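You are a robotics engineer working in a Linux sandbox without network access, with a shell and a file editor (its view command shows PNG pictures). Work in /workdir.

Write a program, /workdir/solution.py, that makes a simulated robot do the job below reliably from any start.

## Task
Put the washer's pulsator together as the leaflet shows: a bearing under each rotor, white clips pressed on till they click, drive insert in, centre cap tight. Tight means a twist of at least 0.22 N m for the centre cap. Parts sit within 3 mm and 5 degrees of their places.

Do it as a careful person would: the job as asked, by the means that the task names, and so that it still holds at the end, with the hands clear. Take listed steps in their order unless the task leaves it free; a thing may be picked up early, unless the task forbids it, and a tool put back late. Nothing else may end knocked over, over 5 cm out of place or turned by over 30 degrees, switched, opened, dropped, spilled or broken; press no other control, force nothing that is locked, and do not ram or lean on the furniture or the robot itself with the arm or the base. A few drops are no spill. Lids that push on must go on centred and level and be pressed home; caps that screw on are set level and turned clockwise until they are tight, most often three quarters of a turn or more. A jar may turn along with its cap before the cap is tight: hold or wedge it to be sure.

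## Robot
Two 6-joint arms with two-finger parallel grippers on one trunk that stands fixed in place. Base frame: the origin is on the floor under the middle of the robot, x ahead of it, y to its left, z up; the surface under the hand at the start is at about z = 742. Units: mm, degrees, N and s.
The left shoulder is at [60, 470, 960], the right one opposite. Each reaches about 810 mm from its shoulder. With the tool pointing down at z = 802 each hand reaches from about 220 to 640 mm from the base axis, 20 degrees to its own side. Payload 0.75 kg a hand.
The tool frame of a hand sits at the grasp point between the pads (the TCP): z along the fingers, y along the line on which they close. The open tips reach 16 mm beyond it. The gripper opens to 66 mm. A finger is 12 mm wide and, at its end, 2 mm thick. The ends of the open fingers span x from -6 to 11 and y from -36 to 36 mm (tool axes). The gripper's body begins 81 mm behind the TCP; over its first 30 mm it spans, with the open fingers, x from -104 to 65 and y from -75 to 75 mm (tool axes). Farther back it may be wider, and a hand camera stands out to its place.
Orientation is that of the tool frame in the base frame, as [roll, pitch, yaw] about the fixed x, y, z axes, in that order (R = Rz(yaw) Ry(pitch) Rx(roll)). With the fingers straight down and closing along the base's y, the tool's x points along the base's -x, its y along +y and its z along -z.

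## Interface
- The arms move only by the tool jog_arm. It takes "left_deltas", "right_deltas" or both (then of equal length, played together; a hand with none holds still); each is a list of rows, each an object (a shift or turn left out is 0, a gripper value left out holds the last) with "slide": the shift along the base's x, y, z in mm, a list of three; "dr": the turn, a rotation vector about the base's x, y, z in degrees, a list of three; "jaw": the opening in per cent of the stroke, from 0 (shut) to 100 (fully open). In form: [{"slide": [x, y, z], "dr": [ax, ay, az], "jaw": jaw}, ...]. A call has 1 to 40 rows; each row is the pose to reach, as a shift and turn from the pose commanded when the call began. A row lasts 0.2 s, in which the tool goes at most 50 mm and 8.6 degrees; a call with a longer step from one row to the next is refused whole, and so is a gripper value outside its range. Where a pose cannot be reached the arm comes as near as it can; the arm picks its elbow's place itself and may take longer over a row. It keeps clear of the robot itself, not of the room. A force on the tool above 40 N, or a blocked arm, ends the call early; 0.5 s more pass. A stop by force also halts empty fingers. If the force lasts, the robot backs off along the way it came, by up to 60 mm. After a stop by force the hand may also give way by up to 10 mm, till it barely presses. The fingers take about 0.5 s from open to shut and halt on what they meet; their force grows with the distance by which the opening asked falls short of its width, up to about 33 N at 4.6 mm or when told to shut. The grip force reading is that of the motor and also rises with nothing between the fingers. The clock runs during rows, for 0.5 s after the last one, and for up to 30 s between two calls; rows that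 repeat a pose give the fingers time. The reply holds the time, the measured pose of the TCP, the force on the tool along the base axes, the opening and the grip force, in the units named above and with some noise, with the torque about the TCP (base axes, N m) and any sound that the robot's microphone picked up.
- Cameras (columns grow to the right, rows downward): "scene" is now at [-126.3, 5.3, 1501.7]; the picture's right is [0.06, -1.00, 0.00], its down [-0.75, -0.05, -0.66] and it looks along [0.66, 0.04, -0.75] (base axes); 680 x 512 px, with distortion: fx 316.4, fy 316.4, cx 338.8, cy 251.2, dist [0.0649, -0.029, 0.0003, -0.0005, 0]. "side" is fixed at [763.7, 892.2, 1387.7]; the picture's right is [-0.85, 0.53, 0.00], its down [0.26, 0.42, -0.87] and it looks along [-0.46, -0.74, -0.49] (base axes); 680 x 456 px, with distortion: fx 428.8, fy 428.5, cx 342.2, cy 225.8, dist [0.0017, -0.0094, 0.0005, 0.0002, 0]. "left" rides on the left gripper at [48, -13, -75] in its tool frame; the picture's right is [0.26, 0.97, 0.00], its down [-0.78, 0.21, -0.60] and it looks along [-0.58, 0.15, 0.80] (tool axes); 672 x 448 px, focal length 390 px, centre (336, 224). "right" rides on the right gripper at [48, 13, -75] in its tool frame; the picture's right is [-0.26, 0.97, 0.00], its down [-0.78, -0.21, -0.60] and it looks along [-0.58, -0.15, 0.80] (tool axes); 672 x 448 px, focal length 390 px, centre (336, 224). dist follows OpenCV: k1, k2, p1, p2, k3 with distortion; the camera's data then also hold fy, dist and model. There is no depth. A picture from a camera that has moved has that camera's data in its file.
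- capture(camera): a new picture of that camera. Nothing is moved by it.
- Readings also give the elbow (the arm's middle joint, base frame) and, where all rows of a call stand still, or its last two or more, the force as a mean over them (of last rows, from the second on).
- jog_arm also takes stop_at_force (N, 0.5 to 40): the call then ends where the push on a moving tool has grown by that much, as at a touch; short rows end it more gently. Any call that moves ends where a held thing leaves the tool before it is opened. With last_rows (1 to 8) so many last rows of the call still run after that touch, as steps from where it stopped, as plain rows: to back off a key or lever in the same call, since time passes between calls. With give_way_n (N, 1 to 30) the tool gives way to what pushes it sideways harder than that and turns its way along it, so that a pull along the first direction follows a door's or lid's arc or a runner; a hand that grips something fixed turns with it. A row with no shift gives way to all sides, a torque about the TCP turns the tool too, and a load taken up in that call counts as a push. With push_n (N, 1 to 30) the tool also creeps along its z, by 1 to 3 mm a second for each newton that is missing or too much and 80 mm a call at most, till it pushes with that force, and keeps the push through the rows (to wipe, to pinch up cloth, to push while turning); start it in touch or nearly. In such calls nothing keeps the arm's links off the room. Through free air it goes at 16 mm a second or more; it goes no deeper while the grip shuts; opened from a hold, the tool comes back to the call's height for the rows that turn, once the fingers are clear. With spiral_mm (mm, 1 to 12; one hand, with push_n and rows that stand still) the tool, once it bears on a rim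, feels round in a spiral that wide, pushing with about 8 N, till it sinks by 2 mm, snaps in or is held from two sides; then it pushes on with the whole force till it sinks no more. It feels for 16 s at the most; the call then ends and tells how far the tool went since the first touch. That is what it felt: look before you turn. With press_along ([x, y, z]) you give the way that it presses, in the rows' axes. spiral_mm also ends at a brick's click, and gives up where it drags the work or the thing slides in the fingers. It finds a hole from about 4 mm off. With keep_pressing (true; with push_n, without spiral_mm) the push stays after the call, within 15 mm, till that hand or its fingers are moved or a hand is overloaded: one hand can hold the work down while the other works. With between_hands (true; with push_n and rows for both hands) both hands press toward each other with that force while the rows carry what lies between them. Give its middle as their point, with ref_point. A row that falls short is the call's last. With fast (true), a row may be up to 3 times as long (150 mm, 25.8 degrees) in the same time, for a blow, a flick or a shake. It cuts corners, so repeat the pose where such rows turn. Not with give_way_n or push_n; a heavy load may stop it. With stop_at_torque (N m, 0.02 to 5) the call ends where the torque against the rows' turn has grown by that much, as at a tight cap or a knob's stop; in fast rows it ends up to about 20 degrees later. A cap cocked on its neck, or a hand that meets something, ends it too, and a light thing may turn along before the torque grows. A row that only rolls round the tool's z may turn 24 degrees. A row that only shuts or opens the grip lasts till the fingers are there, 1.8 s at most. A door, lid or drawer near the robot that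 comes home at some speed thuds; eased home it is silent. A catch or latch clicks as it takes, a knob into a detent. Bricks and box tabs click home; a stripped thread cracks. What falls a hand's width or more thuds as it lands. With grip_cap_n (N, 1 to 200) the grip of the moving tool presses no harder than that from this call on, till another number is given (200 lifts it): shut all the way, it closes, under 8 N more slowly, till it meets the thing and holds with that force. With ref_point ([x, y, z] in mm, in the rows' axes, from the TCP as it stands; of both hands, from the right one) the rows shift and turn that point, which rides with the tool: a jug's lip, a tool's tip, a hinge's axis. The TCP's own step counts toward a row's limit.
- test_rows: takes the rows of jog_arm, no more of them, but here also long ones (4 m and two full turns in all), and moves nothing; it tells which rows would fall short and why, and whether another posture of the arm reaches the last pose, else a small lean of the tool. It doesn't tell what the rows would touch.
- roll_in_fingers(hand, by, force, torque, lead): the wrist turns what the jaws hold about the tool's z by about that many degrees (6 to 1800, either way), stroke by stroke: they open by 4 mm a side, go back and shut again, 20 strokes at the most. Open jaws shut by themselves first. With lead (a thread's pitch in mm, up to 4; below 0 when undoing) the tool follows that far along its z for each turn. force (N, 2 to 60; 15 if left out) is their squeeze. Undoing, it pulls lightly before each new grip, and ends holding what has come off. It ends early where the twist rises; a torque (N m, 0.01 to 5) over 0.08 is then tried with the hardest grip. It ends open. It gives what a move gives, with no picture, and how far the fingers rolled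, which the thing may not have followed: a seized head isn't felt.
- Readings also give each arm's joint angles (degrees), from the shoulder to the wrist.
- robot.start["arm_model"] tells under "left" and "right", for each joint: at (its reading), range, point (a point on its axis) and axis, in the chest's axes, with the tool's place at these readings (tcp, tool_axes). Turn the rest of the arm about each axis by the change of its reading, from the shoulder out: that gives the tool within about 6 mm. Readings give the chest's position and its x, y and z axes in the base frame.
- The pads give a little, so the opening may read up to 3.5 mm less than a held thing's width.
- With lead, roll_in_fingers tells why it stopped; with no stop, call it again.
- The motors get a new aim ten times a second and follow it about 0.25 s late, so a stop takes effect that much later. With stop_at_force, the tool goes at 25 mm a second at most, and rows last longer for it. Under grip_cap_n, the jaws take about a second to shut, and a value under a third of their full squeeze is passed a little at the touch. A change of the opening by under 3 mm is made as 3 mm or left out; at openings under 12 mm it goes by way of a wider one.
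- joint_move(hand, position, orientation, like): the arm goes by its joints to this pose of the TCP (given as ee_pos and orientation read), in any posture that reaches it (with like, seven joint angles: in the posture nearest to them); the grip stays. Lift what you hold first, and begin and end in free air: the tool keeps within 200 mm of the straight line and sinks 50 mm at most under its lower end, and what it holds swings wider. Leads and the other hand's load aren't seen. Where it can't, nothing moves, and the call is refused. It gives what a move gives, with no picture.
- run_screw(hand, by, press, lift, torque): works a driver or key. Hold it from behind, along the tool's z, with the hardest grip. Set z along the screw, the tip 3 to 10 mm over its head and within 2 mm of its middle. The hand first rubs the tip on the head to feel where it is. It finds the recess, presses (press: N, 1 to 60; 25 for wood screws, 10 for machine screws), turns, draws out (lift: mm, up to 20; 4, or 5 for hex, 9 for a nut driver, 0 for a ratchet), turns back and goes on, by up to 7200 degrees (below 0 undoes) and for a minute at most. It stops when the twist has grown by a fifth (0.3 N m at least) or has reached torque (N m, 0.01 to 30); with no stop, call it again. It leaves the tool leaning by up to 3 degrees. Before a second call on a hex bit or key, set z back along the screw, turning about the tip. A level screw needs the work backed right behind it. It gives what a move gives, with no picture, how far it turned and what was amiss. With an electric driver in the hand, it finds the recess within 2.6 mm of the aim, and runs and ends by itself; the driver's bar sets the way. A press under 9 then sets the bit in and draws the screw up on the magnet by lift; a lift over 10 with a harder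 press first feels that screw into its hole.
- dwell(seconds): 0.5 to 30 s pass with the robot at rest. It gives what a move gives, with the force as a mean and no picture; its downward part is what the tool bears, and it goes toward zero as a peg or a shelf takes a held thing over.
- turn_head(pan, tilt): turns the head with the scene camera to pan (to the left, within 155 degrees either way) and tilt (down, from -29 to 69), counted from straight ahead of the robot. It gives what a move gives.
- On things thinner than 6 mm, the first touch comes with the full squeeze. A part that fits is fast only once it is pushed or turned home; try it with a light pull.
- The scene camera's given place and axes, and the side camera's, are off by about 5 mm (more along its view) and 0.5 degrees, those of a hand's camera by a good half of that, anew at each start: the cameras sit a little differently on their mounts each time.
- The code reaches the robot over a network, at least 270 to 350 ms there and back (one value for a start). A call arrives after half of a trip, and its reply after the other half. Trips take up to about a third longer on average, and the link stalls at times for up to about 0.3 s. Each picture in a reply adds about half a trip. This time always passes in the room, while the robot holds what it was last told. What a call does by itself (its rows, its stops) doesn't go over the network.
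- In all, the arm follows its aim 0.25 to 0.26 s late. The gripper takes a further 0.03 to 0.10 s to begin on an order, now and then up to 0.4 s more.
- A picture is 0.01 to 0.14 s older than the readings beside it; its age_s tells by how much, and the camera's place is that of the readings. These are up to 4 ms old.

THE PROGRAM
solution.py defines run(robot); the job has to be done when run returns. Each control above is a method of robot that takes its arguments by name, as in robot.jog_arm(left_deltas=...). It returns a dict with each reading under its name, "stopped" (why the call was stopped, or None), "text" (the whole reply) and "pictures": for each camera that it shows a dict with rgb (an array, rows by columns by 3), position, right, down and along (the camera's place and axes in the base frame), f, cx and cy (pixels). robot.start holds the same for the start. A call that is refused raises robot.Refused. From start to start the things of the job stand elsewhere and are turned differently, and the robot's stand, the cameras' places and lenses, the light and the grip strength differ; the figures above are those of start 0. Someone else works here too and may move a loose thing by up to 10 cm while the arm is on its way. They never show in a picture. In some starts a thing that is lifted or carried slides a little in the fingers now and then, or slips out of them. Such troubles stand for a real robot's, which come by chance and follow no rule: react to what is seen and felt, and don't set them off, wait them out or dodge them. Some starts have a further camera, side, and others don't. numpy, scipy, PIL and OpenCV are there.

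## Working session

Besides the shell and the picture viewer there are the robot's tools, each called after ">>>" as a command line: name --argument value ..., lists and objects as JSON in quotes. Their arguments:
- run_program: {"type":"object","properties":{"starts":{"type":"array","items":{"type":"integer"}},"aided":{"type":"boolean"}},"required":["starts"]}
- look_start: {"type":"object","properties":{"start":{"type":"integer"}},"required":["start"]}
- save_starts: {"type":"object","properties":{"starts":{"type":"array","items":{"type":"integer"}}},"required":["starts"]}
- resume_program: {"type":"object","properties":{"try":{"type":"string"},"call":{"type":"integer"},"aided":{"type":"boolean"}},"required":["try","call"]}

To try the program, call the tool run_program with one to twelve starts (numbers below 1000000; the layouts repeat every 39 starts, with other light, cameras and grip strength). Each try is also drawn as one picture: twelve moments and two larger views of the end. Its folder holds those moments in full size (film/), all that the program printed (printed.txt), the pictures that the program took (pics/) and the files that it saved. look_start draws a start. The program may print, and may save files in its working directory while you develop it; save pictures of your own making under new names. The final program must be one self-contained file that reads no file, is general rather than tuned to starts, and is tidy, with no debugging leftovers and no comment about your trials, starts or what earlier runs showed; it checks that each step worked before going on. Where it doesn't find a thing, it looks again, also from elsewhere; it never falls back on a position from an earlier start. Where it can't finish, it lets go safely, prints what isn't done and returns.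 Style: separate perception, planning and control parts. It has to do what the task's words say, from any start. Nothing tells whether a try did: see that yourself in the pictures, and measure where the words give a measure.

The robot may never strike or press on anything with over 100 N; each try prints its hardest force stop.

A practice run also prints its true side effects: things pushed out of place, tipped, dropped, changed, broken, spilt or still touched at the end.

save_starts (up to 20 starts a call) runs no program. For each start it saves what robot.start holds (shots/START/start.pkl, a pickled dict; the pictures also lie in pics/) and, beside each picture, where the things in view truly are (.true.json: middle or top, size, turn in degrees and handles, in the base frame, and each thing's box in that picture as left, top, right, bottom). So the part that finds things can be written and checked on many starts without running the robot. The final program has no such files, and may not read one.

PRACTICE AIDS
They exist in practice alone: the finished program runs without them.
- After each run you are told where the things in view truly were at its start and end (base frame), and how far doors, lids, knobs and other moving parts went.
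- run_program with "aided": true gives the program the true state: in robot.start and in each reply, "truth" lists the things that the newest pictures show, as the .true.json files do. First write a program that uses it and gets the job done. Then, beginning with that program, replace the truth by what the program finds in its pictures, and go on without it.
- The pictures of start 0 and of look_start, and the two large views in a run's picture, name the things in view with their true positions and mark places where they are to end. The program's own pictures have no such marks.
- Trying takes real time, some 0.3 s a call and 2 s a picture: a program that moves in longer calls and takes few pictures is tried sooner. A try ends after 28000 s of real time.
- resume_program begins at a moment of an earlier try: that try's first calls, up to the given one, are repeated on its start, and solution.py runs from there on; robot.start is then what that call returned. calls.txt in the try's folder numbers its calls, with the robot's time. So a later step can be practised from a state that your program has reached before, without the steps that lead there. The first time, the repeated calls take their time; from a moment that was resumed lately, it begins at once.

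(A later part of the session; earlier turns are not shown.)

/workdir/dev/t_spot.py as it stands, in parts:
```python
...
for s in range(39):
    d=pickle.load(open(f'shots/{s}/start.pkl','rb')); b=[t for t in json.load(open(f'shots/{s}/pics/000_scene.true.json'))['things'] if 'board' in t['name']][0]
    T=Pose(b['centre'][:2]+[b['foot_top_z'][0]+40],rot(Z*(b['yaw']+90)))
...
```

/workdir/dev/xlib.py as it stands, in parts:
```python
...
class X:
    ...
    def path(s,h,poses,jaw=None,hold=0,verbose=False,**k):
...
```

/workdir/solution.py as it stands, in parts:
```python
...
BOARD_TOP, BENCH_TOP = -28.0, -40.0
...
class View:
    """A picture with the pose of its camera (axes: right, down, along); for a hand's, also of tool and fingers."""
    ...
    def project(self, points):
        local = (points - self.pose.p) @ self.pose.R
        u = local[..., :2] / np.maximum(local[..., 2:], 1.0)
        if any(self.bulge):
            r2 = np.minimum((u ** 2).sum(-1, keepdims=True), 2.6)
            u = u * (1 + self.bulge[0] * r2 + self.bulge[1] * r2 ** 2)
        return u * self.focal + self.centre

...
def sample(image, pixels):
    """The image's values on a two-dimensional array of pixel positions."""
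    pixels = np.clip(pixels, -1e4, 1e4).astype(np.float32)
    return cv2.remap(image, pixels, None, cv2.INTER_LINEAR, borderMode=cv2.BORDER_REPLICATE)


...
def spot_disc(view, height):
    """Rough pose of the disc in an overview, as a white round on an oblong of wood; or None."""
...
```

```bash
cd /workdir && sed -n 1500,1870p solution.py
```

```text
        return None


@dataclass
class Hold:
    """A part in a hand; its pose is in the tool's frame."""

    arm: Arm
    kind: Kind
    pose: Pose
    gap: float
    engaged: bool = False   # it may be caught on its seat, and must not be lifted

    @property
    def lasts(self):
        return self.arm.opening > min(self.gap, self.kind.grip_width) - 4

    def look(self):
        """Takes a picture, and measures anew how the part sits in the fingers."""
        if not self.lasts:
            raise Trouble(f"the {self.kind.name} slipped out of the fingers")
        view = self.arm.look()
        self.pose = find_in_fingers(self.kind, view, self.pose)
        return view


class Fitter:
    """Takes the parts to their seats and makes them fast."""

    HARDEST_PUSH, HARDEST_READING = 36.0, 34.0
    TWIST_GRIP, TIGHT_TWIST = 25.0, 0.3

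    def __init__(self, workplace):
        self.place = workplace
        self.hold = None
        self.hint = SHOULDER["right"] + (400, 150, -200)     # where a missing part is looked for first

    # ---- Carrying ----

    def draw_work_nearer(self):
        """If something is hard to reach, clears the board's way and slides the work a little toward the robot."""
        place = self.place
        for attempt in range(4):
            try:
                if attempt:
                    self.recover()
                place.search(KINDS, self.hint)
                point = hard_to_reach(place.room())
                plan = point is not None and plan_pull(place.room(), point)
                if not plan or any(map(place.missing, KINDS)):
                    return
                for part in in_boards_way(place.room(), plan[2]):
                    transfer = plan_putting_by(place.room(part), part)
                    if transfer is None:
                        return
                    self.pick(transfer)
                    self.set_down(transfer.end.pose)
                return self._pull(*plan)
            except Trouble as trouble:
                print(f"drawing the work nearer: {trouble}")
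        self.recover()

    def _pull(self, side, tool, shift):
        """Grips a peg and slides the work by it; then finds the disc anew."""
        arm, grip, way = self.place.arms[side], self.place.disc.inverse() @ tool, unit(shift)
        self.place.travel(arm, tool.shifted(Z * 40), opening=30)
        arm.come_down(self._sight_disc(arm, arm.look) @ grip, FINGERTIPS, 1.5)
        arm.set_opening(0, rest=2)
        goal = arm.target.shifted(shift)
        with suppress(Trouble):
            for pose in straight_path(arm.target, goal.shifted(way * 15), 4):
                if arm.opening < 5 or (goal.p - arm.pose.p) @ way < 3:
                    break
                arm.follow([pose], trim=False, push=way * 8)
        self.recover()
        self.place.find_disc()
        self.place.search(KINDS, self.hint)

    def bring(self, seat):
        """Leaves a part resting on its seat."""
        transfer = self._find_part(seat)
        for _ in range(5):
            self.pick(transfer)
            end = transfer.end.pose.spun(transfer.end.spin)
            if transfer.final:
                return self.set_on(seat, self.place.disc.R.T @ end.R)
            transfer = self._choose([self.set_down(end)], seat)
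            if transfer is None:
                break
        raise Trouble(f"the {seat.kind.name} could not be turned the right way up")

    def _find_part(self, seat):
        """The first transfer of a part for this seat; if none is known within reach, it looks afresh."""
        for _ in range(2):
            self.place.search([seat.kind], self.hint)
            transfer = self._choose([part for part in self.place.loose if part.kind is seat.kind], seat)
            if transfer:
                return transfer
            self.place.loose = [part for part in self.place.loose if part.kind is not seat.kind]
        raise DeadEnd(f"no {seat.kind.name} was found within reach")

    def _choose(self, parts, seat):
        """The best transfer of one of these parts, or None; one that has fallen on the disc goes first."""
        goal = self.place.disc @ seat.pose(seat.resting)
        parts = [part for part in parts if ground_level(self.place.disc.inverse() @ part.pose.p) == 0] or parts
        for regrips in (0, 3):
            best = cheapest(filter(None, (plan_transfer(self.place.room(part), part, goal, regrips) for part in parts)))
            if best and best.cost < REGRIP_COST:
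                break
        return best

    def pick(self, transfer):
        part, grip, arm = transfer.part, transfer.grip, self.place.arms[transfer.grip.side]

        def grasp():
            return part.pose.spun(transfer.start.spin) @ grip.tool

        self.hint = part.pose.p
        self.place.travel(arm, stand_off(grasp()), opening=STROKE)
        self.place.loose.remove(part)
        part = find_again(part, arm.look(), 15)
        for attempt in range(4):
            if part is None:
                break
            arm.line(stand_off(grasp(), 14), step=10, opening=grip.width + 14, trim=attempt == 0)
            arm.creep(grasp(), step=3.5)
            if not self.place.room().hides_fingertips(grasp()):
                part = find_again(part, arm.look(), 4)
            if part and (np.abs(arm.pose.inverse() @ (grasp() @ FINGERTIPS) - FINGERTIPS) < (2.2, 4.0, 1.7)).all():
                break
            if attempt < 3:
                arm.make_up_for(np.minimum(arm.miss(FINGERTIPS), (9, 9, 3)))
        if part is None:
            raise Trouble(f"the {grip.kind.name} is no longer where it was")
        arm.set_opening(0, rest=2)
        if not -4.5 < arm.opening - grip.width < 2.5:
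            raise Trouble(f"the fingers did not close on the {grip.kind.name}")
        held = arm.pose.inverse() @ part.pose.spun(transfer.start.spin)
        self.hold = Hold(arm, part.kind, Pose(held.p * (1, 0, 1), swing(held.R @ grip.tool.R[:, 1], Y) @ held.R), arm.opening)
        arm.line(arm.target.shifted(Z * 25), step=6)
        self.hold.look()

    def release(self):
        """Lets go without stirring the part, and draws back."""
        arm, self.hold = self.hold.arm, None
        arm.relax()
        arm.set_opening(arm.opening + 9, rest=3)
        arm.line(arm.target.shifted(unit(Z - arm.target.axis) * 30), step=6)

    def set_down(self, pose):
        """Puts the held part on the board, and returns it as it has come to lie."""
        arm, kind = self.hold.arm, self.hold.kind
        self.place.travel(arm, (pose @ self.hold.pose.inverse()).shifted(Z * 16))
        self.hint = pose.p
        self.hold.look()
        tool = pose @ self.hold.pose.inverse()
        arm.creep(tool.shifted(Z * 6))
        arm.creep(tool.shifted(Z * -8), step=2.0, give=2.5)
        self.release()
        part = self.place.inspect(pose.p, [kind])
        if part is None:
            raise Trouble(f"the {kind.name} did not stay where it was put")
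        self.place.loose.append(part)
        return part

    # ---- Seating ----

    def _sight_disc(self, arm, look):
        """The disc as the hand sees it from where it is, or else from a little higher."""
        for _ in range(3):
            disc = self.place.sight_disc(look())
            if disc is not None:
                return disc
            arm.line(stand_off(arm.target, 25))
        raise DiscLost("the disc is no longer where it was")

    def set_on(self, seat, axes):
        """Centres the held part over its seat, with these axes in the disc's frame, and lowers it till it is in."""
        hold, arm, link = self.hold, self.hold.arm, self.place.link

        def tool_at(level):
            return disc @ Pose(seat.pose(level).p, axes) @ hold.pose.inverse()

        def level_now():
            return (disc.inverse() @ arm.pose @ hold.pose).p[2] - seat.kind.height / 2

        def wants_push(push):
            if seat.kind is CLIP:
                return not link.snapped and (push < 9 or level_now() < seat.entered)
            return push < 9 and (seat.kind is BEARING or level_now() > seat.resting + 1)

        disc, drift, link.snapped = self.place.disc, np.zeros(3), False
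        self.place.travel(arm, tool_at(max(seat.mouth + 20, 42)))
        self.hint = disc @ seat.place
        for offset in [np.zeros(3)] * 2 + list(circle(1.2, 0, 5)):
            disc = self._sight_disc(arm, hold.look)
            seated = tool_at(seat.resting)
            if stretch(arm.side, seated) > 598 or min(self.place.room().clearance(seated, arm.opening)) < -2:
                raise Trouble(f"the {seat.kind.name} has turned too far in the fingers")
            foot = tool_at(0).inverse() @ (disc @ seat.place)
            arm.come_down(tool_at(seat.mouth + 3).shifted(offset - drift), foot, 0.8)
            hold.engaged = True
            arm.creep(arm.target.shifted(Z * (seat.resting - seat.mouth - 7)), give=3.0)
            drift = np.clip(arm.miss(foot), -1.5, 1.5) * (0.7, 0.7, 0)
            for push in filter(wants_push, (4.0, 8.0, 11.0, 14.0)):
                arm.press(tool_at(level_now()).shifted(offset), -Z * push)
            if level_now() < seat.entered or link.snapped:
                return self.release()
            hold.engaged = False
            arm.relax()
            arm.line(tool_at(seat.mouth + 18), step=5)
        raise Trouble(f"the {seat.name} did not go in")

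    def press_home(self, seat, level):
        """Presses a part down from that level with the fingertips, in strokes that each begin well centred.

        A part that sticks is rocked free by strokes to either side of its middle.
        """
        kind, disc, link = seat.kind, self.place.disc, self.place.link

        def top(level):
            return disc @ (seat.place + Z * (level + kind.height))

        def level_now():
            return (disc.inverse() @ (arm.pose @ contact))[2] - kind.height

        def stroke(offset):
            """Pushes ever harder till the part is home (True), or it sticks, or the fingertips stray."""
            arm.come_down(tool.shifted(top(level + 3) + offset), contact, 1.0)
            arm.creep(arm.target.shifted(Z * -3))
            push, settled = 6.0, 0
            while push <= self.HARDEST_PUSH and norm(arm.force) < self.HARDEST_READING:
                before = level_now()
                arm.press(tool.shifted(top(before) + offset), (0.1 * outward - Z) * push)
                stuck = before - level_now() < 0.7
                settled += stuck and push > 11 and level_now() < seat.home + 2
                if link.snapped if kind is CLIP else settled == 2:
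                    return True
                if norm(arm.pose @ contact - top(level_now()) - offset) > 2.5 and level_now() < level - 2:
                    break
                push += 2 * stuck
            return kind is not CLIP and settled > 0

        plan = plan_press(self.place.room(self.place.fitted.get(seat)), kind, top(level), top(seat.home))
        if plan is None:
            raise Trouble(f"no hand can press on the {seat.name}")
        arm, tool = self.place.arms[plan[0]], plan[1]
        contact, across = tool.inverse().p, np.cross(tool.R[:, 1], Z)
        outward = unit((top(0) - SHOULDER[arm.side]) * (1, 1, 0))
        across *= np.copysign(1, across @ outward)
        self.place.travel(arm, tool.shifted(top(level + 22)), opening=kind.press_opening)
        short = vain = 0
        while vain < 5:
            disc = self._sight_disc(arm, arm.look)
            home = stroke(-across * (-1) ** short * min(1.5 * short, 3.5))
            arm.relax()
            gain, level = level - level_now(), min(level, level_now())
            short, vain = (short + 1) * (gain < 3), (vain + 1) * (gain < 0.8)
            arm.line(arm.target.shifted(Z * 25), step=8, trim=False)
            if home:
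                return

    def screw_tight(self, seat, level):
        """Turns the cap clockwise till, in two strokes running, the twist rises well over that of the earlier ones."""
        disc = self.place.disc
        plan = plan_strokes(self.place.room(self.place.fitted.get(seat)), disc @ seat.pose(2.0))
        if plan is None:
            raise Trouble("no hand can turn the centre cap")
        grip, spins = plan
        arm = self.place.arms[grip.side]

        def tool_at(spin, level=3.5):
            return disc @ seat.pose(level).spun(spin) @ grip.tool

        self.place.travel(arm, tool_at(spins[0], 40), opening=STROKE)
        disc = self._sight_disc(arm, arm.look)
        arm.creep(tool_at(spins[0]), step=6)
        steps = np.array_split(spins[1:], len(spins) // 3)
        free_twists, was_tight = np.full(len(steps), 0.2), False
        for _ in range(int(1600 / (spins[0] - spins[-1])) + 3):
            arm.set_opening(0, rest=2, grip_cap_n=self.TWIST_GRIP)
            if abs(arm.opening - CAP.grip_width) > 5:
                raise Trouble("the fingers did not close on the centre cap")
            for i, step in enumerate(steps):
                arm.follow([tool_at(spin) for spin in step], trim=False, rest=0, push=-Z * 3)
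                twist = (arm.torque + np.cross(arm.pose.p - disc.p, arm.force) / 1000)[2]
                free_twists[i] = min(free_twists[i], twist)
                tight = twist > free_twists[i] + self.TIGHT_TWIST
                if tight:
                    break
            arm.relax()
            arm.set_opening(STROKE, grip_cap_n=200)
            if tight and was_tight and i < 3:
                return arm.line(arm.target.shifted(Z * 35), step=8)
            was_tight = tight
            arm.follow([tool_at(spin) for spin in np.linspace(step[-1], spins[0], 2 * i + 3)])
        raise Trouble("the centre cap did not get tight")

    # ---- The whole step ----

    def recover(self):
        """Empties the hands and lifts them clear."""
        if self.hold:
            self.hint = self.hold.arm.pose.p
            if self.hold.engaged or not self.hold.lasts:
                self.hold = None
        for arm in self.place.arms.values():
            if arm.side not in self.place.parked:
                arm.relax()
                if not self.hold:
                    arm.set_opening(arm.opening + 10, rest=3, grip_cap_n=200)
                arm.line(arm.target.shifted(unit(Z - arm.target.axis) * 30), step=8)
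        if self.hold:
            spot = plan_set_down(self.place.room(), self.hold.arm.side, self.hold.kind, self.hold.pose)
            if spot is NOWHERE:
                raise Trouble(f"there is no room to put the {self.hold.kind.name} down")
            self.set_down(spot.pose)

    def _make_fast(self, seat, level):
        """Screws or presses a part home from that level, if it needs that, and sees that it is home."""
        def is_home():
            return level is not None and level < seat.home + 1.5 and (seat.kind is not CLIP or self.place.link.snapped)

        if seat.kind is CAP or not is_home():
            (self.screw_tight if seat.kind is CAP else self.press_home)(seat, level)
            level = self.place.examine(seat)
        if not is_home():
            raise Trouble(f"the {seat.name} is not home")

    def fit(self, seat):
        """Gets a part home on its seat; after a trouble it looks how things stand, and goes on from there."""
        trouble, self.place.link.snapped = None, False
        for _ in range(10):
            try:
                if trouble:
                    self.recover()
                if isinstance(trouble, DiscLost):
                    self.place.find_disc()
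                level = self.place.examine(seat) if trouble else None
                if level is None:
                    self.bring(seat)
                    level = self.place.examine(seat)
                if level is None:
                    raise Trouble(f"the {seat.name} did not stay on its seat")
                return self._make_fast(seat, level)
            except DeadEnd:
                raise
            except Trouble as error:
                trouble = error
                print(f"{seat.name}: {trouble}")
        raise Trouble(f"the {seat.name} could not be fitted")


def run(robot):
    workplace, todo = Workplace(robot), list(SEATS)
    fitter = Fitter(workplace)
    try:
        workplace.find_disc()
        fitter.draw_work_nearer()
        while todo:
            fitter.fit(todo[0])
            todo.pop(0)
    except Trouble as trouble:
        print(f"Stopped: {trouble}. Not done: {', '.join(seat.name for seat in todo)}.")
        with suppress(Trouble):
            fitter.recover()
    with suppress(Trouble):
        workplace.park()
```

```bash
cd /workdir; ls tmp | head -50; ls runs | tail -20
```

```text
V.pkl
a.png
b.png
c.png
clips.pkl
fing.pkl
m.png
m2.png
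p.png
p0.txt
p1.txt
p2.txt
035_start130
035_start131
035_start132
035_start133
035_start134
035_start135
035_start136
035_start141
036_start120
036_start125
036_start131
036_start132
036_start135
036_start137
036_start138
036_start139
036_start140
036_start141
036_start142
036_start143
```

```bash
cd /workdir && ls runs | head -30; ls runs/001_start0/pics 2>/dev/null | head -40; ls start0/pics
```

```text
002_start1
004_start0
005_start6
006_start0
006_start3
007_start21
007_start33
007_start35
007_start4
008_start21
008_start4
009_start21
009_start33
009_start35
009_start4
010_start0
010_start14
010_start17
010_start2
011_start4
012_start21
012_start4
013_start11
013_start29
013_start4
014_start11
014_start4
015_start11
015_start4
016_start11
000_left.json
000_left.png
000_right.json
000_right.png
000_scene.json
000_scene.png
000_side.json
000_side.png
```

View /workdir/start0/pics/000_scene.png

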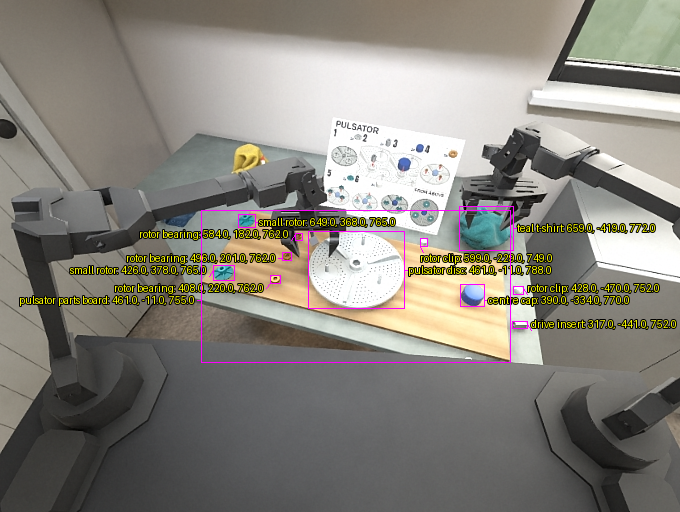

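```bash
cd /workdir && ls shots | tr '\n' ' '; ls shots/0 shots/0/pics; python3 - <<'E'
import json
print(json.dumps(json.load(open('shots/0/pics/000_scene.true.json')))[:1500])
E
```

```text
0 1 10 11 117 118 119 12 120 121 122 123 124 125 126 127 128 129 13 130 131 132 133 134 135 136 137 138 139 14 140 141 142 143 144 145 146 147 148 149 15 150 151 152 153 154 155 16 164 17 18 19 2 20 21 22 23 24 25 26 27 28 29 3 30 31 32 33 34 35 36 37 38 4 5 6 7 8 9 shots/0:
pics
start.pkl

shots/0/pics:
000_left.json
000_left.png
000_left.true.json
000_right.json
000_right.png
000_right.true.json
000_scene.json
000_scene.png
000_scene.true.json
000_side.json
000_side.png
000_side.true.json
{"time_s": 0.0, "things": [{"name": "rotor bearing", "centre": [408.0, 220.0, 762.0], "size": [26.0, 26.0, 8.0], "yaw": -102.0, "tilt": 0, "foot_top_z": [758.0, 766.0], "box": [270, 275, 280, 283]}, {"name": "small rotor", "centre": [426.0, 378.0, 765.0], "size": [56.0, 56.0, 22.0], "yaw": -156.0, "tilt": 0, "foot_top_z": [754.0, 776.0], "box": [213, 265, 234, 280]}, {"name": "rotor bearing", "centre": [496.0, 201.0, 762.0], "size": [26.0, 26.0, 8.0], "yaw": -102.0, "tilt": 0, "foot_top_z": [758.0, 766.0], "box": [282, 252, 291, 260]}, {"name": "small rotor", "centre": [662.0, 139.0, 764.0], "size": [56.0, 56.0, 22.0], "yaw": 144.0, "tilt": 24, "foot_top_z": [739.0, 789.0]}, {"name": "rotor bearing", "centre": [584.0, 182.0, 762.0], "size": [26.0, 26.0, 8.0], "yaw": -102.0, "tilt": 0, "foot_top_z": [758.0, 766.0], "box": [295, 233, 302, 240]}, {"name": "small rotor", "centre": [649.0, 368.0, 765.0], "size": [56.0, 56.0, 22.0], "yaw": -30.0, "tilt": 0, "foot_top_z": [754.0, 776.0], "box": [238, 214, 255, 227]}, {"name": "drive insert", "centre": [317.0, -441.0, 752.0], "size": [19.0, 22.0, 28.0],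 "yaw": -175.0, "tilt": 90, "foot_top_z": [742.0, 761.0], "box": [512, 321, 527, 328]}, {"name": "rotor clip", "centre": [599.0, -229.0, 749.0], "size": [20.0, 20.0, 13.0], "yaw": 53.0, "tilt": 0, "foot_top_z": [742.0, 755.0], "box": [420, 238, 427, 246]}, {"name": "rotor clip", "centre": [206.0, -291.0, 749.0], "size": [20.0, 20.0, 13.0], "yaw": -27.0, "tilt": 180, "foot_top_z": [742.
```

```bash
cd /workdir && cat > /tmp/leaf.py <<'E'
import json,pickle,sys,numpy as np,cv2
sys.path.insert(0,'/workdir')
from solution import *
tiles=[]
for s in list(range(0,39,2))+[117,120,125,130]:
    st=pickle.load(open(f'shots/{s}/start.pkl','rb'))
    v=View(st['pictures']['scene'])
    d=spot_disc(v,780.0)
    if d is None: continue
    up,y=np.meshgrid(np.linspace(300,-10,170),np.linspace(240,-240,260),indexing='ij')
    pts=np.dstack([238+0.4*up,y,BENCH_TOP+up])
    t=sample(v.rgb,v.project(d@pts)).copy()
    cv2.putText(t,str(s),(200,15),0,0.5,(255,0,0),1)
    tiles.append(t)
while len(tiles)%6: tiles.append(tiles[0]*0)
cv2.imwrite('tmp/leaf.png',np.vstack([np.hstack(tiles[i:i+6]) for i in range(0,len(tiles),6)])[...,::-1])
E
python3 /tmp/leaf.py
```

```text
(no output)
```

View /workdir/tmp/leaf.png

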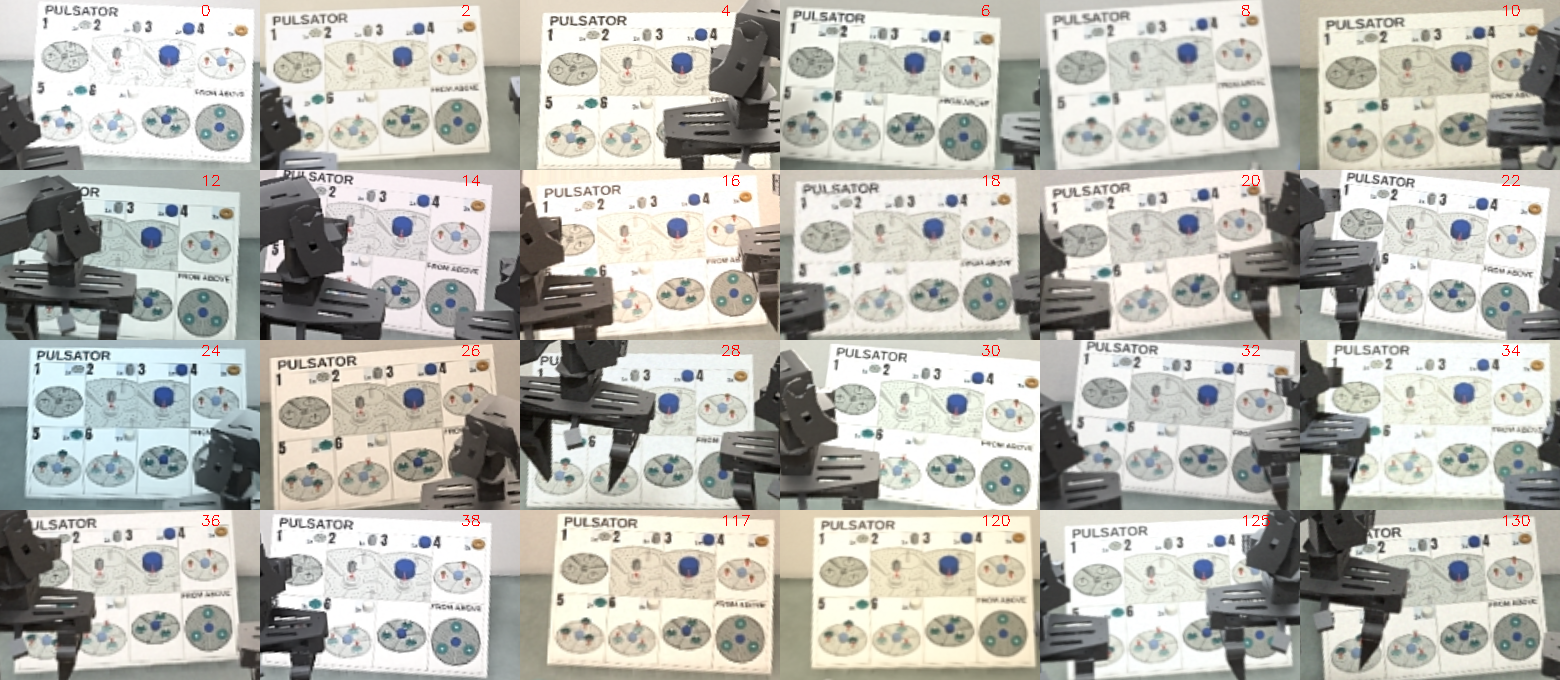

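>>> run_program --starts '[222,223,224,225,226,227,228,229,230,231,232,233]'

```text
start 222: the program ran to its end; ended at 1942 s after 937 calls; force stops 0; side effects: none; picture: runs/037_start222/film.png
truly, at the start (base frame, mm): rotor bearing middle [355.0, 236.0, 765.0], turned -82.0 degrees; small rotor middle [525.0, 374.0, 768.0], turned -29.0 degrees; rotor bearing middle [445.0, 248.0, 765.0], turned -82.0 degrees; small rotor middle [284.0, 229.0, 764.0], turned 68.0 degrees; rotor bearing middle [534.0, 261.0, 765.0], turned -82.0 degrees; small rotor middle [410.0, 461.0, 765.0], turned 71.0 degrees; drive insert middle [647.0, -163.0, 771.0], turned -89.0 degrees; rotor clip middle [592.0, -309.0, 763.0], turned 102.0 degrees; rotor clip middle [379.0, -342.0, 763.0], turned -124.0 degrees; rotor clip middle [448.0, -169.0, 763.0], turned 66.0 degrees; centre cap middle [536.0, -237.0, 772.0], turned 117.0 degrees; pulsator disc middle [484.0, 37.0, 790.0], turned -82.0 degrees; pulsator parts board middle [484.0, 37.0, 758.0], turned -82.0 degrees
truly, at the end (base frame, mm): rotor bearing middle [571.0, 48.0, 787.0], turned 84.0 degrees; small rotor middle [570.0, 48.0, 802.0], turned -123.0 degrees; rotor bearing middle [431.0, 108.0, 787.0], turned -30.0 degrees; small rotor middle [449.0, -43.0, 802.0], turned 178.0 degrees; rotor bearing middle [449.0, -43.0, 787.0], turned -179.0 degrees; small rotor middle [431.0, 108.0, 802.0], turned -12.0 degrees; drive insert middle [483.0, 38.0, 797.0], turned -24.0 degrees; rotor clip middle [431.0, 108.0, 820.0], turned -146.0 degrees; rotor clip middle [571.0, 48.0, 820.0], turned 168.0 degrees; rotor clip middle [449.0, -43.0, 820.0], turned 102.0 degrees; centre cap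 middle [483.0, 38.0, 800.0], turned 166.0 degrees

start 223: the program ran to its end; ended at 1712 s after 859 calls; force stops 0; side effects: none; picture: runs/037_start223/film.png
truly, at the start (base frame, mm): rotor bearing middle [269.0, 326.0, 757.0], turned -76.0 degrees; small rotor middle [469.0, 565.0, 760.0], turned -169.0 degrees; rotor bearing middle [356.0, 348.0, 757.0], turned -76.0 degrees; small rotor middle [328.0, 460.0, 760.0], turned -59.0 degrees; rotor bearing middle [444.0, 370.0, 757.0], turned -76.0 degrees; small rotor middle [532.0, 381.0, 758.0], turned 16.0 degrees; drive insert middle [378.0, -166.0, 763.0], turned -22.0 degrees; rotor clip middle [302.0, -109.0, 744.0], turned -154.0 degrees; rotor clip middle [398.0, -279.0, 756.0], turned -173.0 degrees; rotor clip middle [416.0, -62.0, 756.0], turned -69.0 degrees; centre cap middle [560.0, -125.0, 765.0], turned -155.0 degrees; pulsator disc middle [419.0, 142.0, 783.0], turned -76.0 degrees; pulsator parts board middle [419.0, 142.0, 750.0], turned -76.0 degrees
truly, at the end (base frame, mm): small rotor middle [359.0, 207.0, 794.0], turned 157.0 degrees; small rotor middle [505.0, 161.0, 794.0], turned 28.0 degrees; small rotor middle [393.0, 59.0, 794.0], turned -150.0 degrees; rotor clip middle [392.0, 59.0, 812.0], turned -113.0 degrees; rotor clip middle [359.0, 208.0, 812.0], turned 130.0 degrees; rotor clip middle [505.0, 162.0, 812.0], turned 20.0 degrees; centre cap middle [419.0, 143.0, 793.0], turned -97.0 degrees
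left bearing: the left arm stopped: stopped in row 14 (left hand): the held thing left the tool; the commanded pose is now the measured one

start 224: the program ran to its end; ended at 1745 s after 827 calls; force stops 0; side effects: none; picture: runs/037_start224/film.png
truly, at the start (base frame, mm): rotor bearing middle [299.0, 338.0, 758.0], turned -84.0 degrees; small rotor middle [436.0, 553.0, 761.0], turned 46.0 degrees; rotor bearing middle [388.0, 348.0, 758.0], turned -84.0 degrees; small rotor middle [238.0, 536.0, 761.0], turned -152.0 degrees; rotor bearing middle [477.0, 358.0, 758.0], turned -84.0 degrees; small rotor middle [562.0, 380.0, 759.0], turned -174.0 degrees; drive insert middle [575.0, -46.0, 764.0], turned 136.0 degrees; rotor clip middle [486.0, -294.0, 748.0], turned 174.0 degrees; rotor clip middle [501.0, -51.0, 756.0], turned 30.0 degrees; rotor clip middle [597.0, -94.0, 756.0], turned -98.0 degrees; centre cap middle [316.0, -267.0, 765.0], turned 175.0 degrees; pulsator disc middle [422.0, 135.0, 783.0], turned -84.0 degrees; pulsator parts board middle [422.0, 135.0, 751.0], turned -84.0 degrees
truly, at the end (base frame, mm): small rotor middle [510.0, 143.0, 795.0], turned 82.0 degrees; small rotor middle [371.0, 207.0, 795.0], turned -161.0 degrees; small rotor middle [385.0, 55.0, 795.0], turned 8.0 degrees; rotor clip middle [371.0, 207.0, 813.0], turned -96.0 degrees; rotor clip middle [509.0, 143.0, 813.0], turned -9.0 degrees; rotor clip middle [385.0, 55.0, 813.0], turned -110.0 degrees; centre cap middle [422.0, 135.0, 793.0], turned 53.0 degrees
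right clip: the clip is no longer where it was

start 225: the program ran to its end; ended at 1912 s after 936 calls; force stops 0; side effects: none; picture: runs/037_start225/film.png
truly, at the start (base frame, mm): rotor bearing middle [344.0, 211.0, 761.0], turned -96.0 degrees; small rotor middle [516.0, 391.0, 764.0], turned -173.0 degrees; rotor bearing middle [433.0, 202.0, 761.0], turned -96.0 degrees; small rotor middle [352.0, 332.0, 764.0], turned 155.0 degrees; rotor bearing middle [523.0, 193.0, 761.0], turned -96.0 degrees; small rotor middle [626.0, 349.0, 762.0], turned -113.0 degrees; drive insert middle [361.0, -406.0, 767.0], turned -165.0 degrees; rotor clip middle [583.0, -211.0, 748.0], turned -111.0 degrees; rotor clip middle [240.0, -385.0, 760.0], turned 107.0 degrees; rotor clip middle [547.0, -294.0, 760.0], turned -83.0 degrees; centre cap middle [331.0, -198.0, 769.0], turned 75.0 degrees; pulsator disc middle [422.0, -13.0, 786.0], turned -96.0 degrees; pulsator parts board middle [422.0, -13.0, 754.0], turned -96.0 degrees; pulsator leaflet middle [747.0, -62.0, 874.0], turned -102.0 degrees
truly, at the end (base frame, mm): rotor bearing middle [385.0, 67.0, 783.0], turned 2.0 degrees; small rotor middle [508.0, -23.0, 798.0], turned -90.0 degrees; rotor bearing middle [369.0, -84.0, 783.0], turned 56.0 degrees; small rotor middle [386.0, 67.0, 798.0], turned -106.0 degrees; rotor bearing middle [508.0, -22.0, 783.0], turned -36.0 degrees; small rotor middle [369.0, -84.0, 798.0], turned 152.0 degrees; drive insert middle [421.0, -13.0, 793.0], turned 23.0 degrees; rotor clip middle [369.0, -84.0, 816.0], turned 69.0 degrees; rotor clip middle [508.0, -22.0, 816.0], turned -18.0 degrees; rotor clip middle [385.0, 67.0, 816.0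], turned 47.0 degrees; centre cap middle [421.0, -13.0, 796.0], turned -143.0 degrees
far bearing: the left arm stopped: stopped in row 6 (left hand): the held thing left the tool; the commanded pose is now the measured one

start 226: the program ran to its end; ended at 5399 s after 1675 calls; force stops 1, the hardest at 41 N; side effects: none; picture: runs/037_start226/film.png
truly, at the start (base frame, mm): rotor bearing middle [438.0, 262.0, 767.0], turned -100.0 degrees; small rotor middle [641.0, 427.0, 770.0], turned -21.0 degrees; rotor bearing middle [527.0, 247.0, 767.0], turned -100.0 degrees; small rotor middle [372.0, 359.0, 765.0], turned -47.0 degrees; rotor bearing middle [616.0, 232.0, 767.0], turned -100.0 degrees; small rotor middle [707.0, 264.0, 769.0], turned 143.0 degrees; drive insert middle [391.0, -373.0, 773.0], turned -37.0 degrees; rotor clip middle [425.0, -128.0, 766.0], turned -38.0 degrees; rotor clip middle [659.0, -153.0, 754.0], turned 176.0 degrees; rotor clip middle [550.0, -373.0, 766.0], turned 3.0 degrees; centre cap middle [475.0, -208.0, 775.0], turned -56.0 degrees; pulsator disc middle [501.0, 33.0, 792.0], turned -100.0 degrees; pulsator parts board middle [501.0, 33.0, 760.0], turned -100.0 degrees
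truly, at the end (base frame, mm): rotor bearing middle [587.0, 16.0, 789.0], turned 49.0 degrees; small rotor middle [641.0, 427.0, 770.0], turned -21.0 degrees; rotor bearing middle [472.0, 117.0, 789.0], turned 115.0 degrees; small rotor middle [371.0, 359.0, 765.0], turned -47.0 degrees; rotor bearing middle [671.0, 45.0, 759.0], turned 92.0 degrees; small rotor middle [708.0, 264.0, 769.0], turned 144.0 degrees; drive insert middle [501.0, 33.0, 799.0], turned -101.0 degrees; rotor clip middle [425.0, -127.0, 766.0], turned -38.0 degrees; rotor clip middle [659.0, -153.0, 754.0], turned 176.0 degrees; rotor clip middle [550.0, -373.0, 766.0], turned 3.0 degrees; centre cap middle [501.0, 33.0, 802.0], turned -121.0 degrees
far bearing: the left arm stopped: stopped in row 40 (left hand): the held thing left the tool; the commanded pose is now the measured one
far bearing: the left arm stopped: stopped in row 3 (left hand): the force on the tool passed its limit at 41 N (the readings are from after the stop); the commanded pose is now the measured one
Stopped: no bearing was found within reach. Not done: right bearing, far rotor, left rotor, right rotor, far clip, left clip, right clip.

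start 227: the program ran to its end; ended at 1623 s after 790 calls; force stops 0; side effects: none; picture: runs/037_start227/film.png
truly, at the start (base frame, mm): rotor bearing middle [397.0, 187.0, 765.0], turned -102.0 degrees; small rotor middle [672.0, 290.0, 768.0], turned 57.0 degrees; rotor bearing middle [485.0, 169.0, 765.0], turned -102.0 degrees; small rotor middle [518.0, 358.0, 768.0], turned 113.0 degrees; rotor bearing middle [573.0, 150.0, 765.0], turned -102.0 degrees; small rotor middle [529.0, 229.0, 768.0], turned 130.0 degrees; drive insert middle [373.0, -255.0, 771.0], turned -137.0 degrees; rotor clip middle [416.0, -345.0, 763.0], turned 99.0 degrees; rotor clip middle [513.0, -340.0, 763.0], turned 128.0 degrees; rotor clip middle [349.0, -355.0, 763.0], turned -51.0 degrees; centre cap middle [237.0, -249.0, 771.0], turned 144.0 degrees; pulsator disc middle [451.0, -44.0, 790.0], turned -102.0 degrees; pulsator parts board middle [451.0, -44.0, 758.0], turned -102.0 degrees
truly, at the end (base frame, mm): rotor bearing middle [537.0, -63.0, 787.0], turned 167.0 degrees; small rotor middle [391.0, -109.0, 802.0], turned -28.0 degrees; rotor bearing middle [425.0, 40.0, 787.0], turned 154.0 degrees; small rotor middle [537.0, -64.0, 802.0], turned 0.0 degrees; rotor bearing middle [391.0, -109.0, 787.0], turned -175.0 degrees; small rotor middle [425.0, 40.0, 802.0], turned 131.0 degrees; drive insert middle [451.0, -44.0, 797.0], turned 17.0 degrees; rotor clip middle [425.0, 40.0, 820.0], turned -13.0 degrees; rotor clip middle [391.0, -109.0, 820.0], turned -106.0 degrees; rotor clip middle [537.0, -63.0, 820.0], turned 30.0 degrees; centre cap middle [451.0, -44.0, 800.0], turned -80.0 degrees

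start 228: the program ran to its end; ended at 2278 s after 1078 calls; force stops 0; side effects: none; picture: runs/037_start228/film.png
truly, at the start (base frame, mm): rotor bearing middle [503.0, 320.0, 758.0], turned -102.0 degrees; small rotor middle [434.0, 348.0, 758.0], turned 170.0 degrees; rotor bearing middle [591.0, 302.0, 758.0], turned -102.0 degrees; small rotor middle [536.0, 529.0, 760.0], turned 75.0 degrees; rotor bearing middle [679.0, 283.0, 758.0], turned -102.0 degrees; small rotor middle [629.0, 431.0, 761.0], turned 156.0 degrees; drive insert middle [431.0, -92.0, 764.0], turned -73.0 degrees; rotor clip middle [497.0, -362.0, 745.0], turned -50.0 degrees; rotor clip middle [342.0, -72.0, 745.0], turned 137.0 degrees; rotor clip middle [694.0, -222.0, 745.0], turned 118.0 degrees; centre cap middle [343.0, -263.0, 766.0], turned 174.0 degrees; pulsator disc middle [556.0, 89.0, 784.0], turned -102.0 degrees; pulsator parts board middle [556.0, 89.0, 751.0], turned -102.0 degrees
truly, at the end (base frame, mm): rotor bearing middle [530.0, 174.0, 780.0], turned 95.0 degrees; small rotor middle [496.0, 25.0, 795.0], turned -27.0 degrees; rotor bearing middle [641.0, 70.0, 780.0], turned -56.0 degrees; small rotor middle [531.0, 174.0, 795.0], turned 72.0 degrees; rotor bearing middle [496.0, 26.0, 780.0], turned -144.0 degrees; small rotor middle [642.0, 70.0, 795.0], turned 98.0 degrees; drive insert middle [556.0, 90.0, 790.0], turned -103.0 degrees; rotor clip middle [496.0, 26.0, 814.0], turned -165.0 degrees; rotor clip middle [641.0, 70.0, 814.0], turned 125.0 degrees; rotor clip middle [530.0, 174.0, 814.0], turned 92.0 degrees; centre cap middle [556.0, 90.0, 794.0], turned 99.0 degrees

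start 229: the program ran to its end; ended at 1970 s after 910 calls; force stops 0; side effects: none; picture: runs/037_start229/film.png
truly, at the start (base frame, mm): rotor bearing middle [328.0, 264.0, 760.0], turned -87.0 degrees; small rotor middle [269.0, 377.0, 763.0], turned 119.0 degrees; rotor bearing middle [418.0, 268.0, 760.0], turned -87.0 degrees; small rotor middle [567.0, 254.0, 763.0], turned -94.0 degrees; rotor bearing middle [508.0, 272.0, 760.0], turned -87.0 degrees; small rotor middle [395.0, 337.0, 763.0], turned -133.0 degrees; drive insert middle [310.0, -303.0, 766.0], turned 37.0 degrees; rotor clip middle [380.0, -221.0, 758.0], turned 34.0 degrees; rotor clip middle [322.0, -244.0, 758.0], turned 96.0 degrees; rotor clip middle [575.0, -215.0, 758.0], turned -62.0 degrees; centre cap middle [368.0, -347.0, 767.0], turned -94.0 degrees; pulsator disc middle [438.0, 54.0, 785.0], turned -87.0 degrees; pulsator parts board middle [438.0, 54.0, 753.0], turned -87.0 degrees
truly, at the end (base frame, mm): rotor bearing middle [396.0, -24.0, 782.0], turned 18.0 degrees; small rotor middle [526.0, 56.0, 797.0], turned -35.0 degrees; rotor bearing middle [526.0, 56.0, 782.0], turned -8.0 degrees; small rotor middle [392.0, 129.0, 797.0], turned 133.0 degrees; rotor bearing middle [392.0, 129.0, 782.0], turned 48.0 degrees; small rotor middle [397.0, -24.0, 797.0], turned -72.0 degrees; drive insert middle [438.0, 54.0, 792.0], turned -29.0 degrees; rotor clip middle [392.0, 129.0, 815.0], turned -128.0 degrees; rotor clip middle [526.0, 56.0, 815.0], turned -11.0 degrees; rotor clip middle [396.0, -23.0, 815.0], turned -61.0 degrees; centre cap middle [438.0, 54.0, 795.0], turned 157.0 degrees

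start 230: the program ran to its end; ended at 2481 s after 1166 calls; force stops 0; side effects: none; picture: runs/037_start230/film.png
truly, at the start (base frame, mm): rotor bearing middle [443.0, 302.0, 763.0], turned -95.0 degrees; small rotor middle [422.0, 393.0, 766.0], turned -166.0 degrees; rotor bearing middle [533.0, 294.0, 763.0], turned -95.0 degrees; small rotor middle [636.0, 497.0, 764.0], turned -2.0 degrees; rotor bearing middle [623.0, 286.0, 763.0], turned -95.0 degrees; small rotor middle [455.0, 476.0, 766.0], turned 72.0 degrees; drive insert middle [404.0, -168.0, 769.0], turned -96.0 degrees; rotor clip middle [442.0, -108.0, 761.0], turned -57.0 degrees; rotor clip middle [422.0, -309.0, 761.0], turned -75.0 degrees; rotor clip middle [315.0, -103.0, 749.0], turned -60.0 degrees; centre cap middle [464.0, -203.0, 770.0], turned 111.0 degrees; pulsator disc middle [523.0, 79.0, 788.0], turned -95.0 degrees; pulsator parts board middle [523.0, 79.0, 756.0], turned -95.0 degrees
truly, at the end (base frame, mm): small rotor middle [487.0, 158.0, 800.0], turned -142.0 degrees; small rotor middle [472.0, 8.0, 800.0], turned -153.0 degrees; small rotor middle [610.0, 70.0, 800.0], turned 141.0 degrees; drive insert middle [523.0, 79.0, 795.0], turned -36.0 degrees; rotor clip middle [611.0, 70.0, 818.0], turned -63.0 degrees; rotor clip middle [487.0, 159.0, 818.0], turned -124.0 degrees; rotor clip middle [472.0, 7.0, 818.0], turned 83.0 degrees; centre cap middle [523.0, 79.0, 798.0], turned 177.0 degrees
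right bearing: the left arm stopped: stopped in row 4 (left hand): the held thing left the tool; the commanded pose is now the measured one

start 231: the program ran to its end; ended at 2038 s after 998 calls; force stops 0; side effects: none; picture: runs/037_start231/film.png
truly, at the start (base frame, mm): rotor bearing middle [384.0, 351.0, 763.0], turned -87.0 degrees; small rotor middle [647.0, 420.0, 765.0], turned 32.0 degrees; rotor bearing middle [474.0, 356.0, 763.0], turned -87.0 degrees; small rotor middle [440.0, 552.0, 766.0], turned -108.0 degrees; rotor bearing middle [564.0, 362.0, 763.0], turned -87.0 degrees; small rotor middle [311.0, 352.0, 763.0], turned 173.0 degrees; drive insert middle [628.0, -148.0, 769.0], turned -178.0 degrees; rotor clip middle [334.0, -41.0, 750.0], turned 62.0 degrees; rotor clip middle [370.0, -137.0, 762.0], turned 16.0 degrees; rotor clip middle [556.0, -30.0, 762.0], turned -137.0 degrees; centre cap middle [515.0, -247.0, 771.0], turned 46.0 degrees; pulsator disc middle [497.0, 142.0, 789.0], turned -87.0 degrees; pulsator parts board middle [497.0, 142.0, 756.0], turned -87.0 degrees
truly, at the end (base frame, mm): small rotor middle [455.0, 65.0, 800.0], turned -106.0 degrees; small rotor middle [584.0, 145.0, 800.0], turned 100.0 degrees; small rotor middle [450.0, 218.0, 800.0], turned 174.0 degrees; rotor clip middle [585.0, 146.0, 818.0], turned 49.0 degrees; rotor clip middle [450.0, 218.0, 818.0], turned -57.0 degrees; rotor clip middle [455.0, 65.0, 818.0], turned -135.0 degrees; centre cap middle [497.0, 143.0, 799.0], turned -25.0 degrees
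drive insert: the right arm stopped: stopped in row 8 (right hand): the held thing left the tool; the commanded pose is now the measured one

start 232: the program ran to its end; ended at 1915 s after 933 calls; force stops 0; side effects: none; picture: runs/037_start232/film.png
truly, at the start (base frame, mm): rotor bearing middle [374.0, 235.0, 753.0], turned -98.0 degrees; small rotor middle [587.0, 425.0, 752.0], turned -107.0 degrees; rotor bearing middle [463.0, 223.0, 753.0], turned -98.0 degrees; small rotor middle [666.0, 310.0, 751.0], turned -33.0 degrees; rotor bearing middle [552.0, 210.0, 753.0], turned -98.0 degrees; small rotor middle [453.0, 420.0, 756.0], turned 2.0 degrees; drive insert middle [319.0, -266.0, 759.0], turned -70.0 degrees; rotor clip middle [331.0, -167.0, 751.0], turned -112.0 degrees; rotor clip middle [283.0, -241.0, 751.0], turned -115.0 degrees; rotor clip middle [503.0, -335.0, 751.0], turned 92.0 degrees; centre cap middle [423.0, -371.0, 760.0], turned -6.0 degrees; pulsator disc middle [443.0, 8.0, 778.0], turned -98.0 degrees; pulsator parts board middle [443.0, 8.0, 746.0], turned -98.0 degrees
truly, at the end (base frame, mm): rotor bearing middle [409.0, 90.0, 775.0], turned -31.0 degrees; small rotor middle [409.0, 90.0, 790.0], turned -9.0 degrees; rotor bearing middle [388.0, -61.0, 775.0], turned 118.0 degrees; small rotor middle [387.0, -61.0, 790.0], turned -129.0 degrees; rotor bearing middle [529.0, -4.0, 775.0], turned -37.0 degrees; small rotor middle [529.0, -4.0, 790.0], turned 174.0 degrees; rotor clip middle [409.0, 90.0, 808.0], turned 119.0 degrees; rotor clip middle [529.0, -4.0, 808.0], turned 143.0 degrees; rotor clip middle [388.0, -61.0, 808.0], turned -36.0 degrees; centre cap middle [442.0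, 9.0, 788.0], turned -71.0 degrees

start 233: the program ran to its end; ended at 2012 s after 1011 calls; force stops 0; side effects: none; picture: runs/037_start233/film.png
truly, at the start (base frame, mm): rotor bearing middle [402.0, 289.0, 764.0], turned -87.0 degrees; small rotor middle [651.0, 372.0, 767.0], turned -24.0 degrees; rotor bearing middle [492.0, 293.0, 764.0], turned -87.0 degrees; small rotor middle [486.0, 487.0, 767.0], turned -76.0 degrees; rotor bearing middle [582.0, 297.0, 764.0], turned -87.0 degrees; small rotor middle [606.0, 473.0, 767.0], turned -86.0 degrees; drive insert middle [575.0, -171.0, 770.0], turned -51.0 degrees; rotor clip middle [453.0, -235.0, 762.0], turned -122.0 degrees; rotor clip middle [398.0, -95.0, 762.0], turned 6.0 degrees; rotor clip middle [550.0, -93.0, 762.0], turned 126.0 degrees; centre cap middle [603.0, -236.0, 771.0], turned -115.0 degrees; pulsator disc middle [512.0, 79.0, 789.0], turned -87.0 degrees; pulsator parts board middle [512.0, 79.0, 757.0], turned -87.0 degrees
truly, at the end (base frame, mm): rotor bearing middle [469.0, 2.0, 786.0], turned 93.0 degrees; small rotor middle [599.0, 81.0, 801.0], turned -128.0 degrees; rotor bearing middle [465.0, 155.0, 786.0], turned -12.0 degrees; small rotor middle [469.0, 2.0, 801.0], turned 90.0 degrees; rotor bearing middle [599.0, 82.0, 786.0], turned -74.0 degrees; small rotor middle [465.0, 154.0, 801.0], turned 155.0 degrees; rotor clip middle [465.0, 154.0, 819.0], turned 179.0 degrees; rotor clip middle [599.0, 81.0, 819.0], turned -8.0 degrees; rotor clip middle [469.0, 2.0, 819.0], turned 116.0 degrees; centre cap middle [511.0, 79.0, 799.0], turned -41.0 degrees
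```

```bash
cd /workdir && cp solution.py dev/solution_037.py && ls runs | tail -14 && ls runs/037_start226 && ls runs/037_start226/pics | wc -l && cat runs/037_start226/printed.txt && head -5 runs/037_start226/calls.txt | cut -c1-300; grep -n -i "stop" runs/037_start226/calls.txt | cut -c1-300 | head
```

```text
036_start142
036_start143
037_start222
037_start223
037_start224
037_start225
037_start226
037_start227
037_start228
037_start229
037_start230
037_start231
037_start232
037_start233
calls.txt
film
film.png
pics
printed.txt
solution.py
1118
far bearing: the left arm stopped: stopped in row 40 (left hand): the held thing left the tool; the commanded pose is now the measured one
far bearing: the left arm stopped: stopped in row 3 (left hand): the force on the tool passed its limit at 41 N (the readings are from after the stop); the commanded pose is now the measured one
Stopped: no bearing was found within reach. Not done: right bearing, far rotor, left rotor, right rotor, far clip, left clip, right clip.
1 4.8 s jog_arm
2 9.5 s jog_arm
3 10.9 s turn_head
4 11.3 s capture
5 20.0 s jog_arm
```

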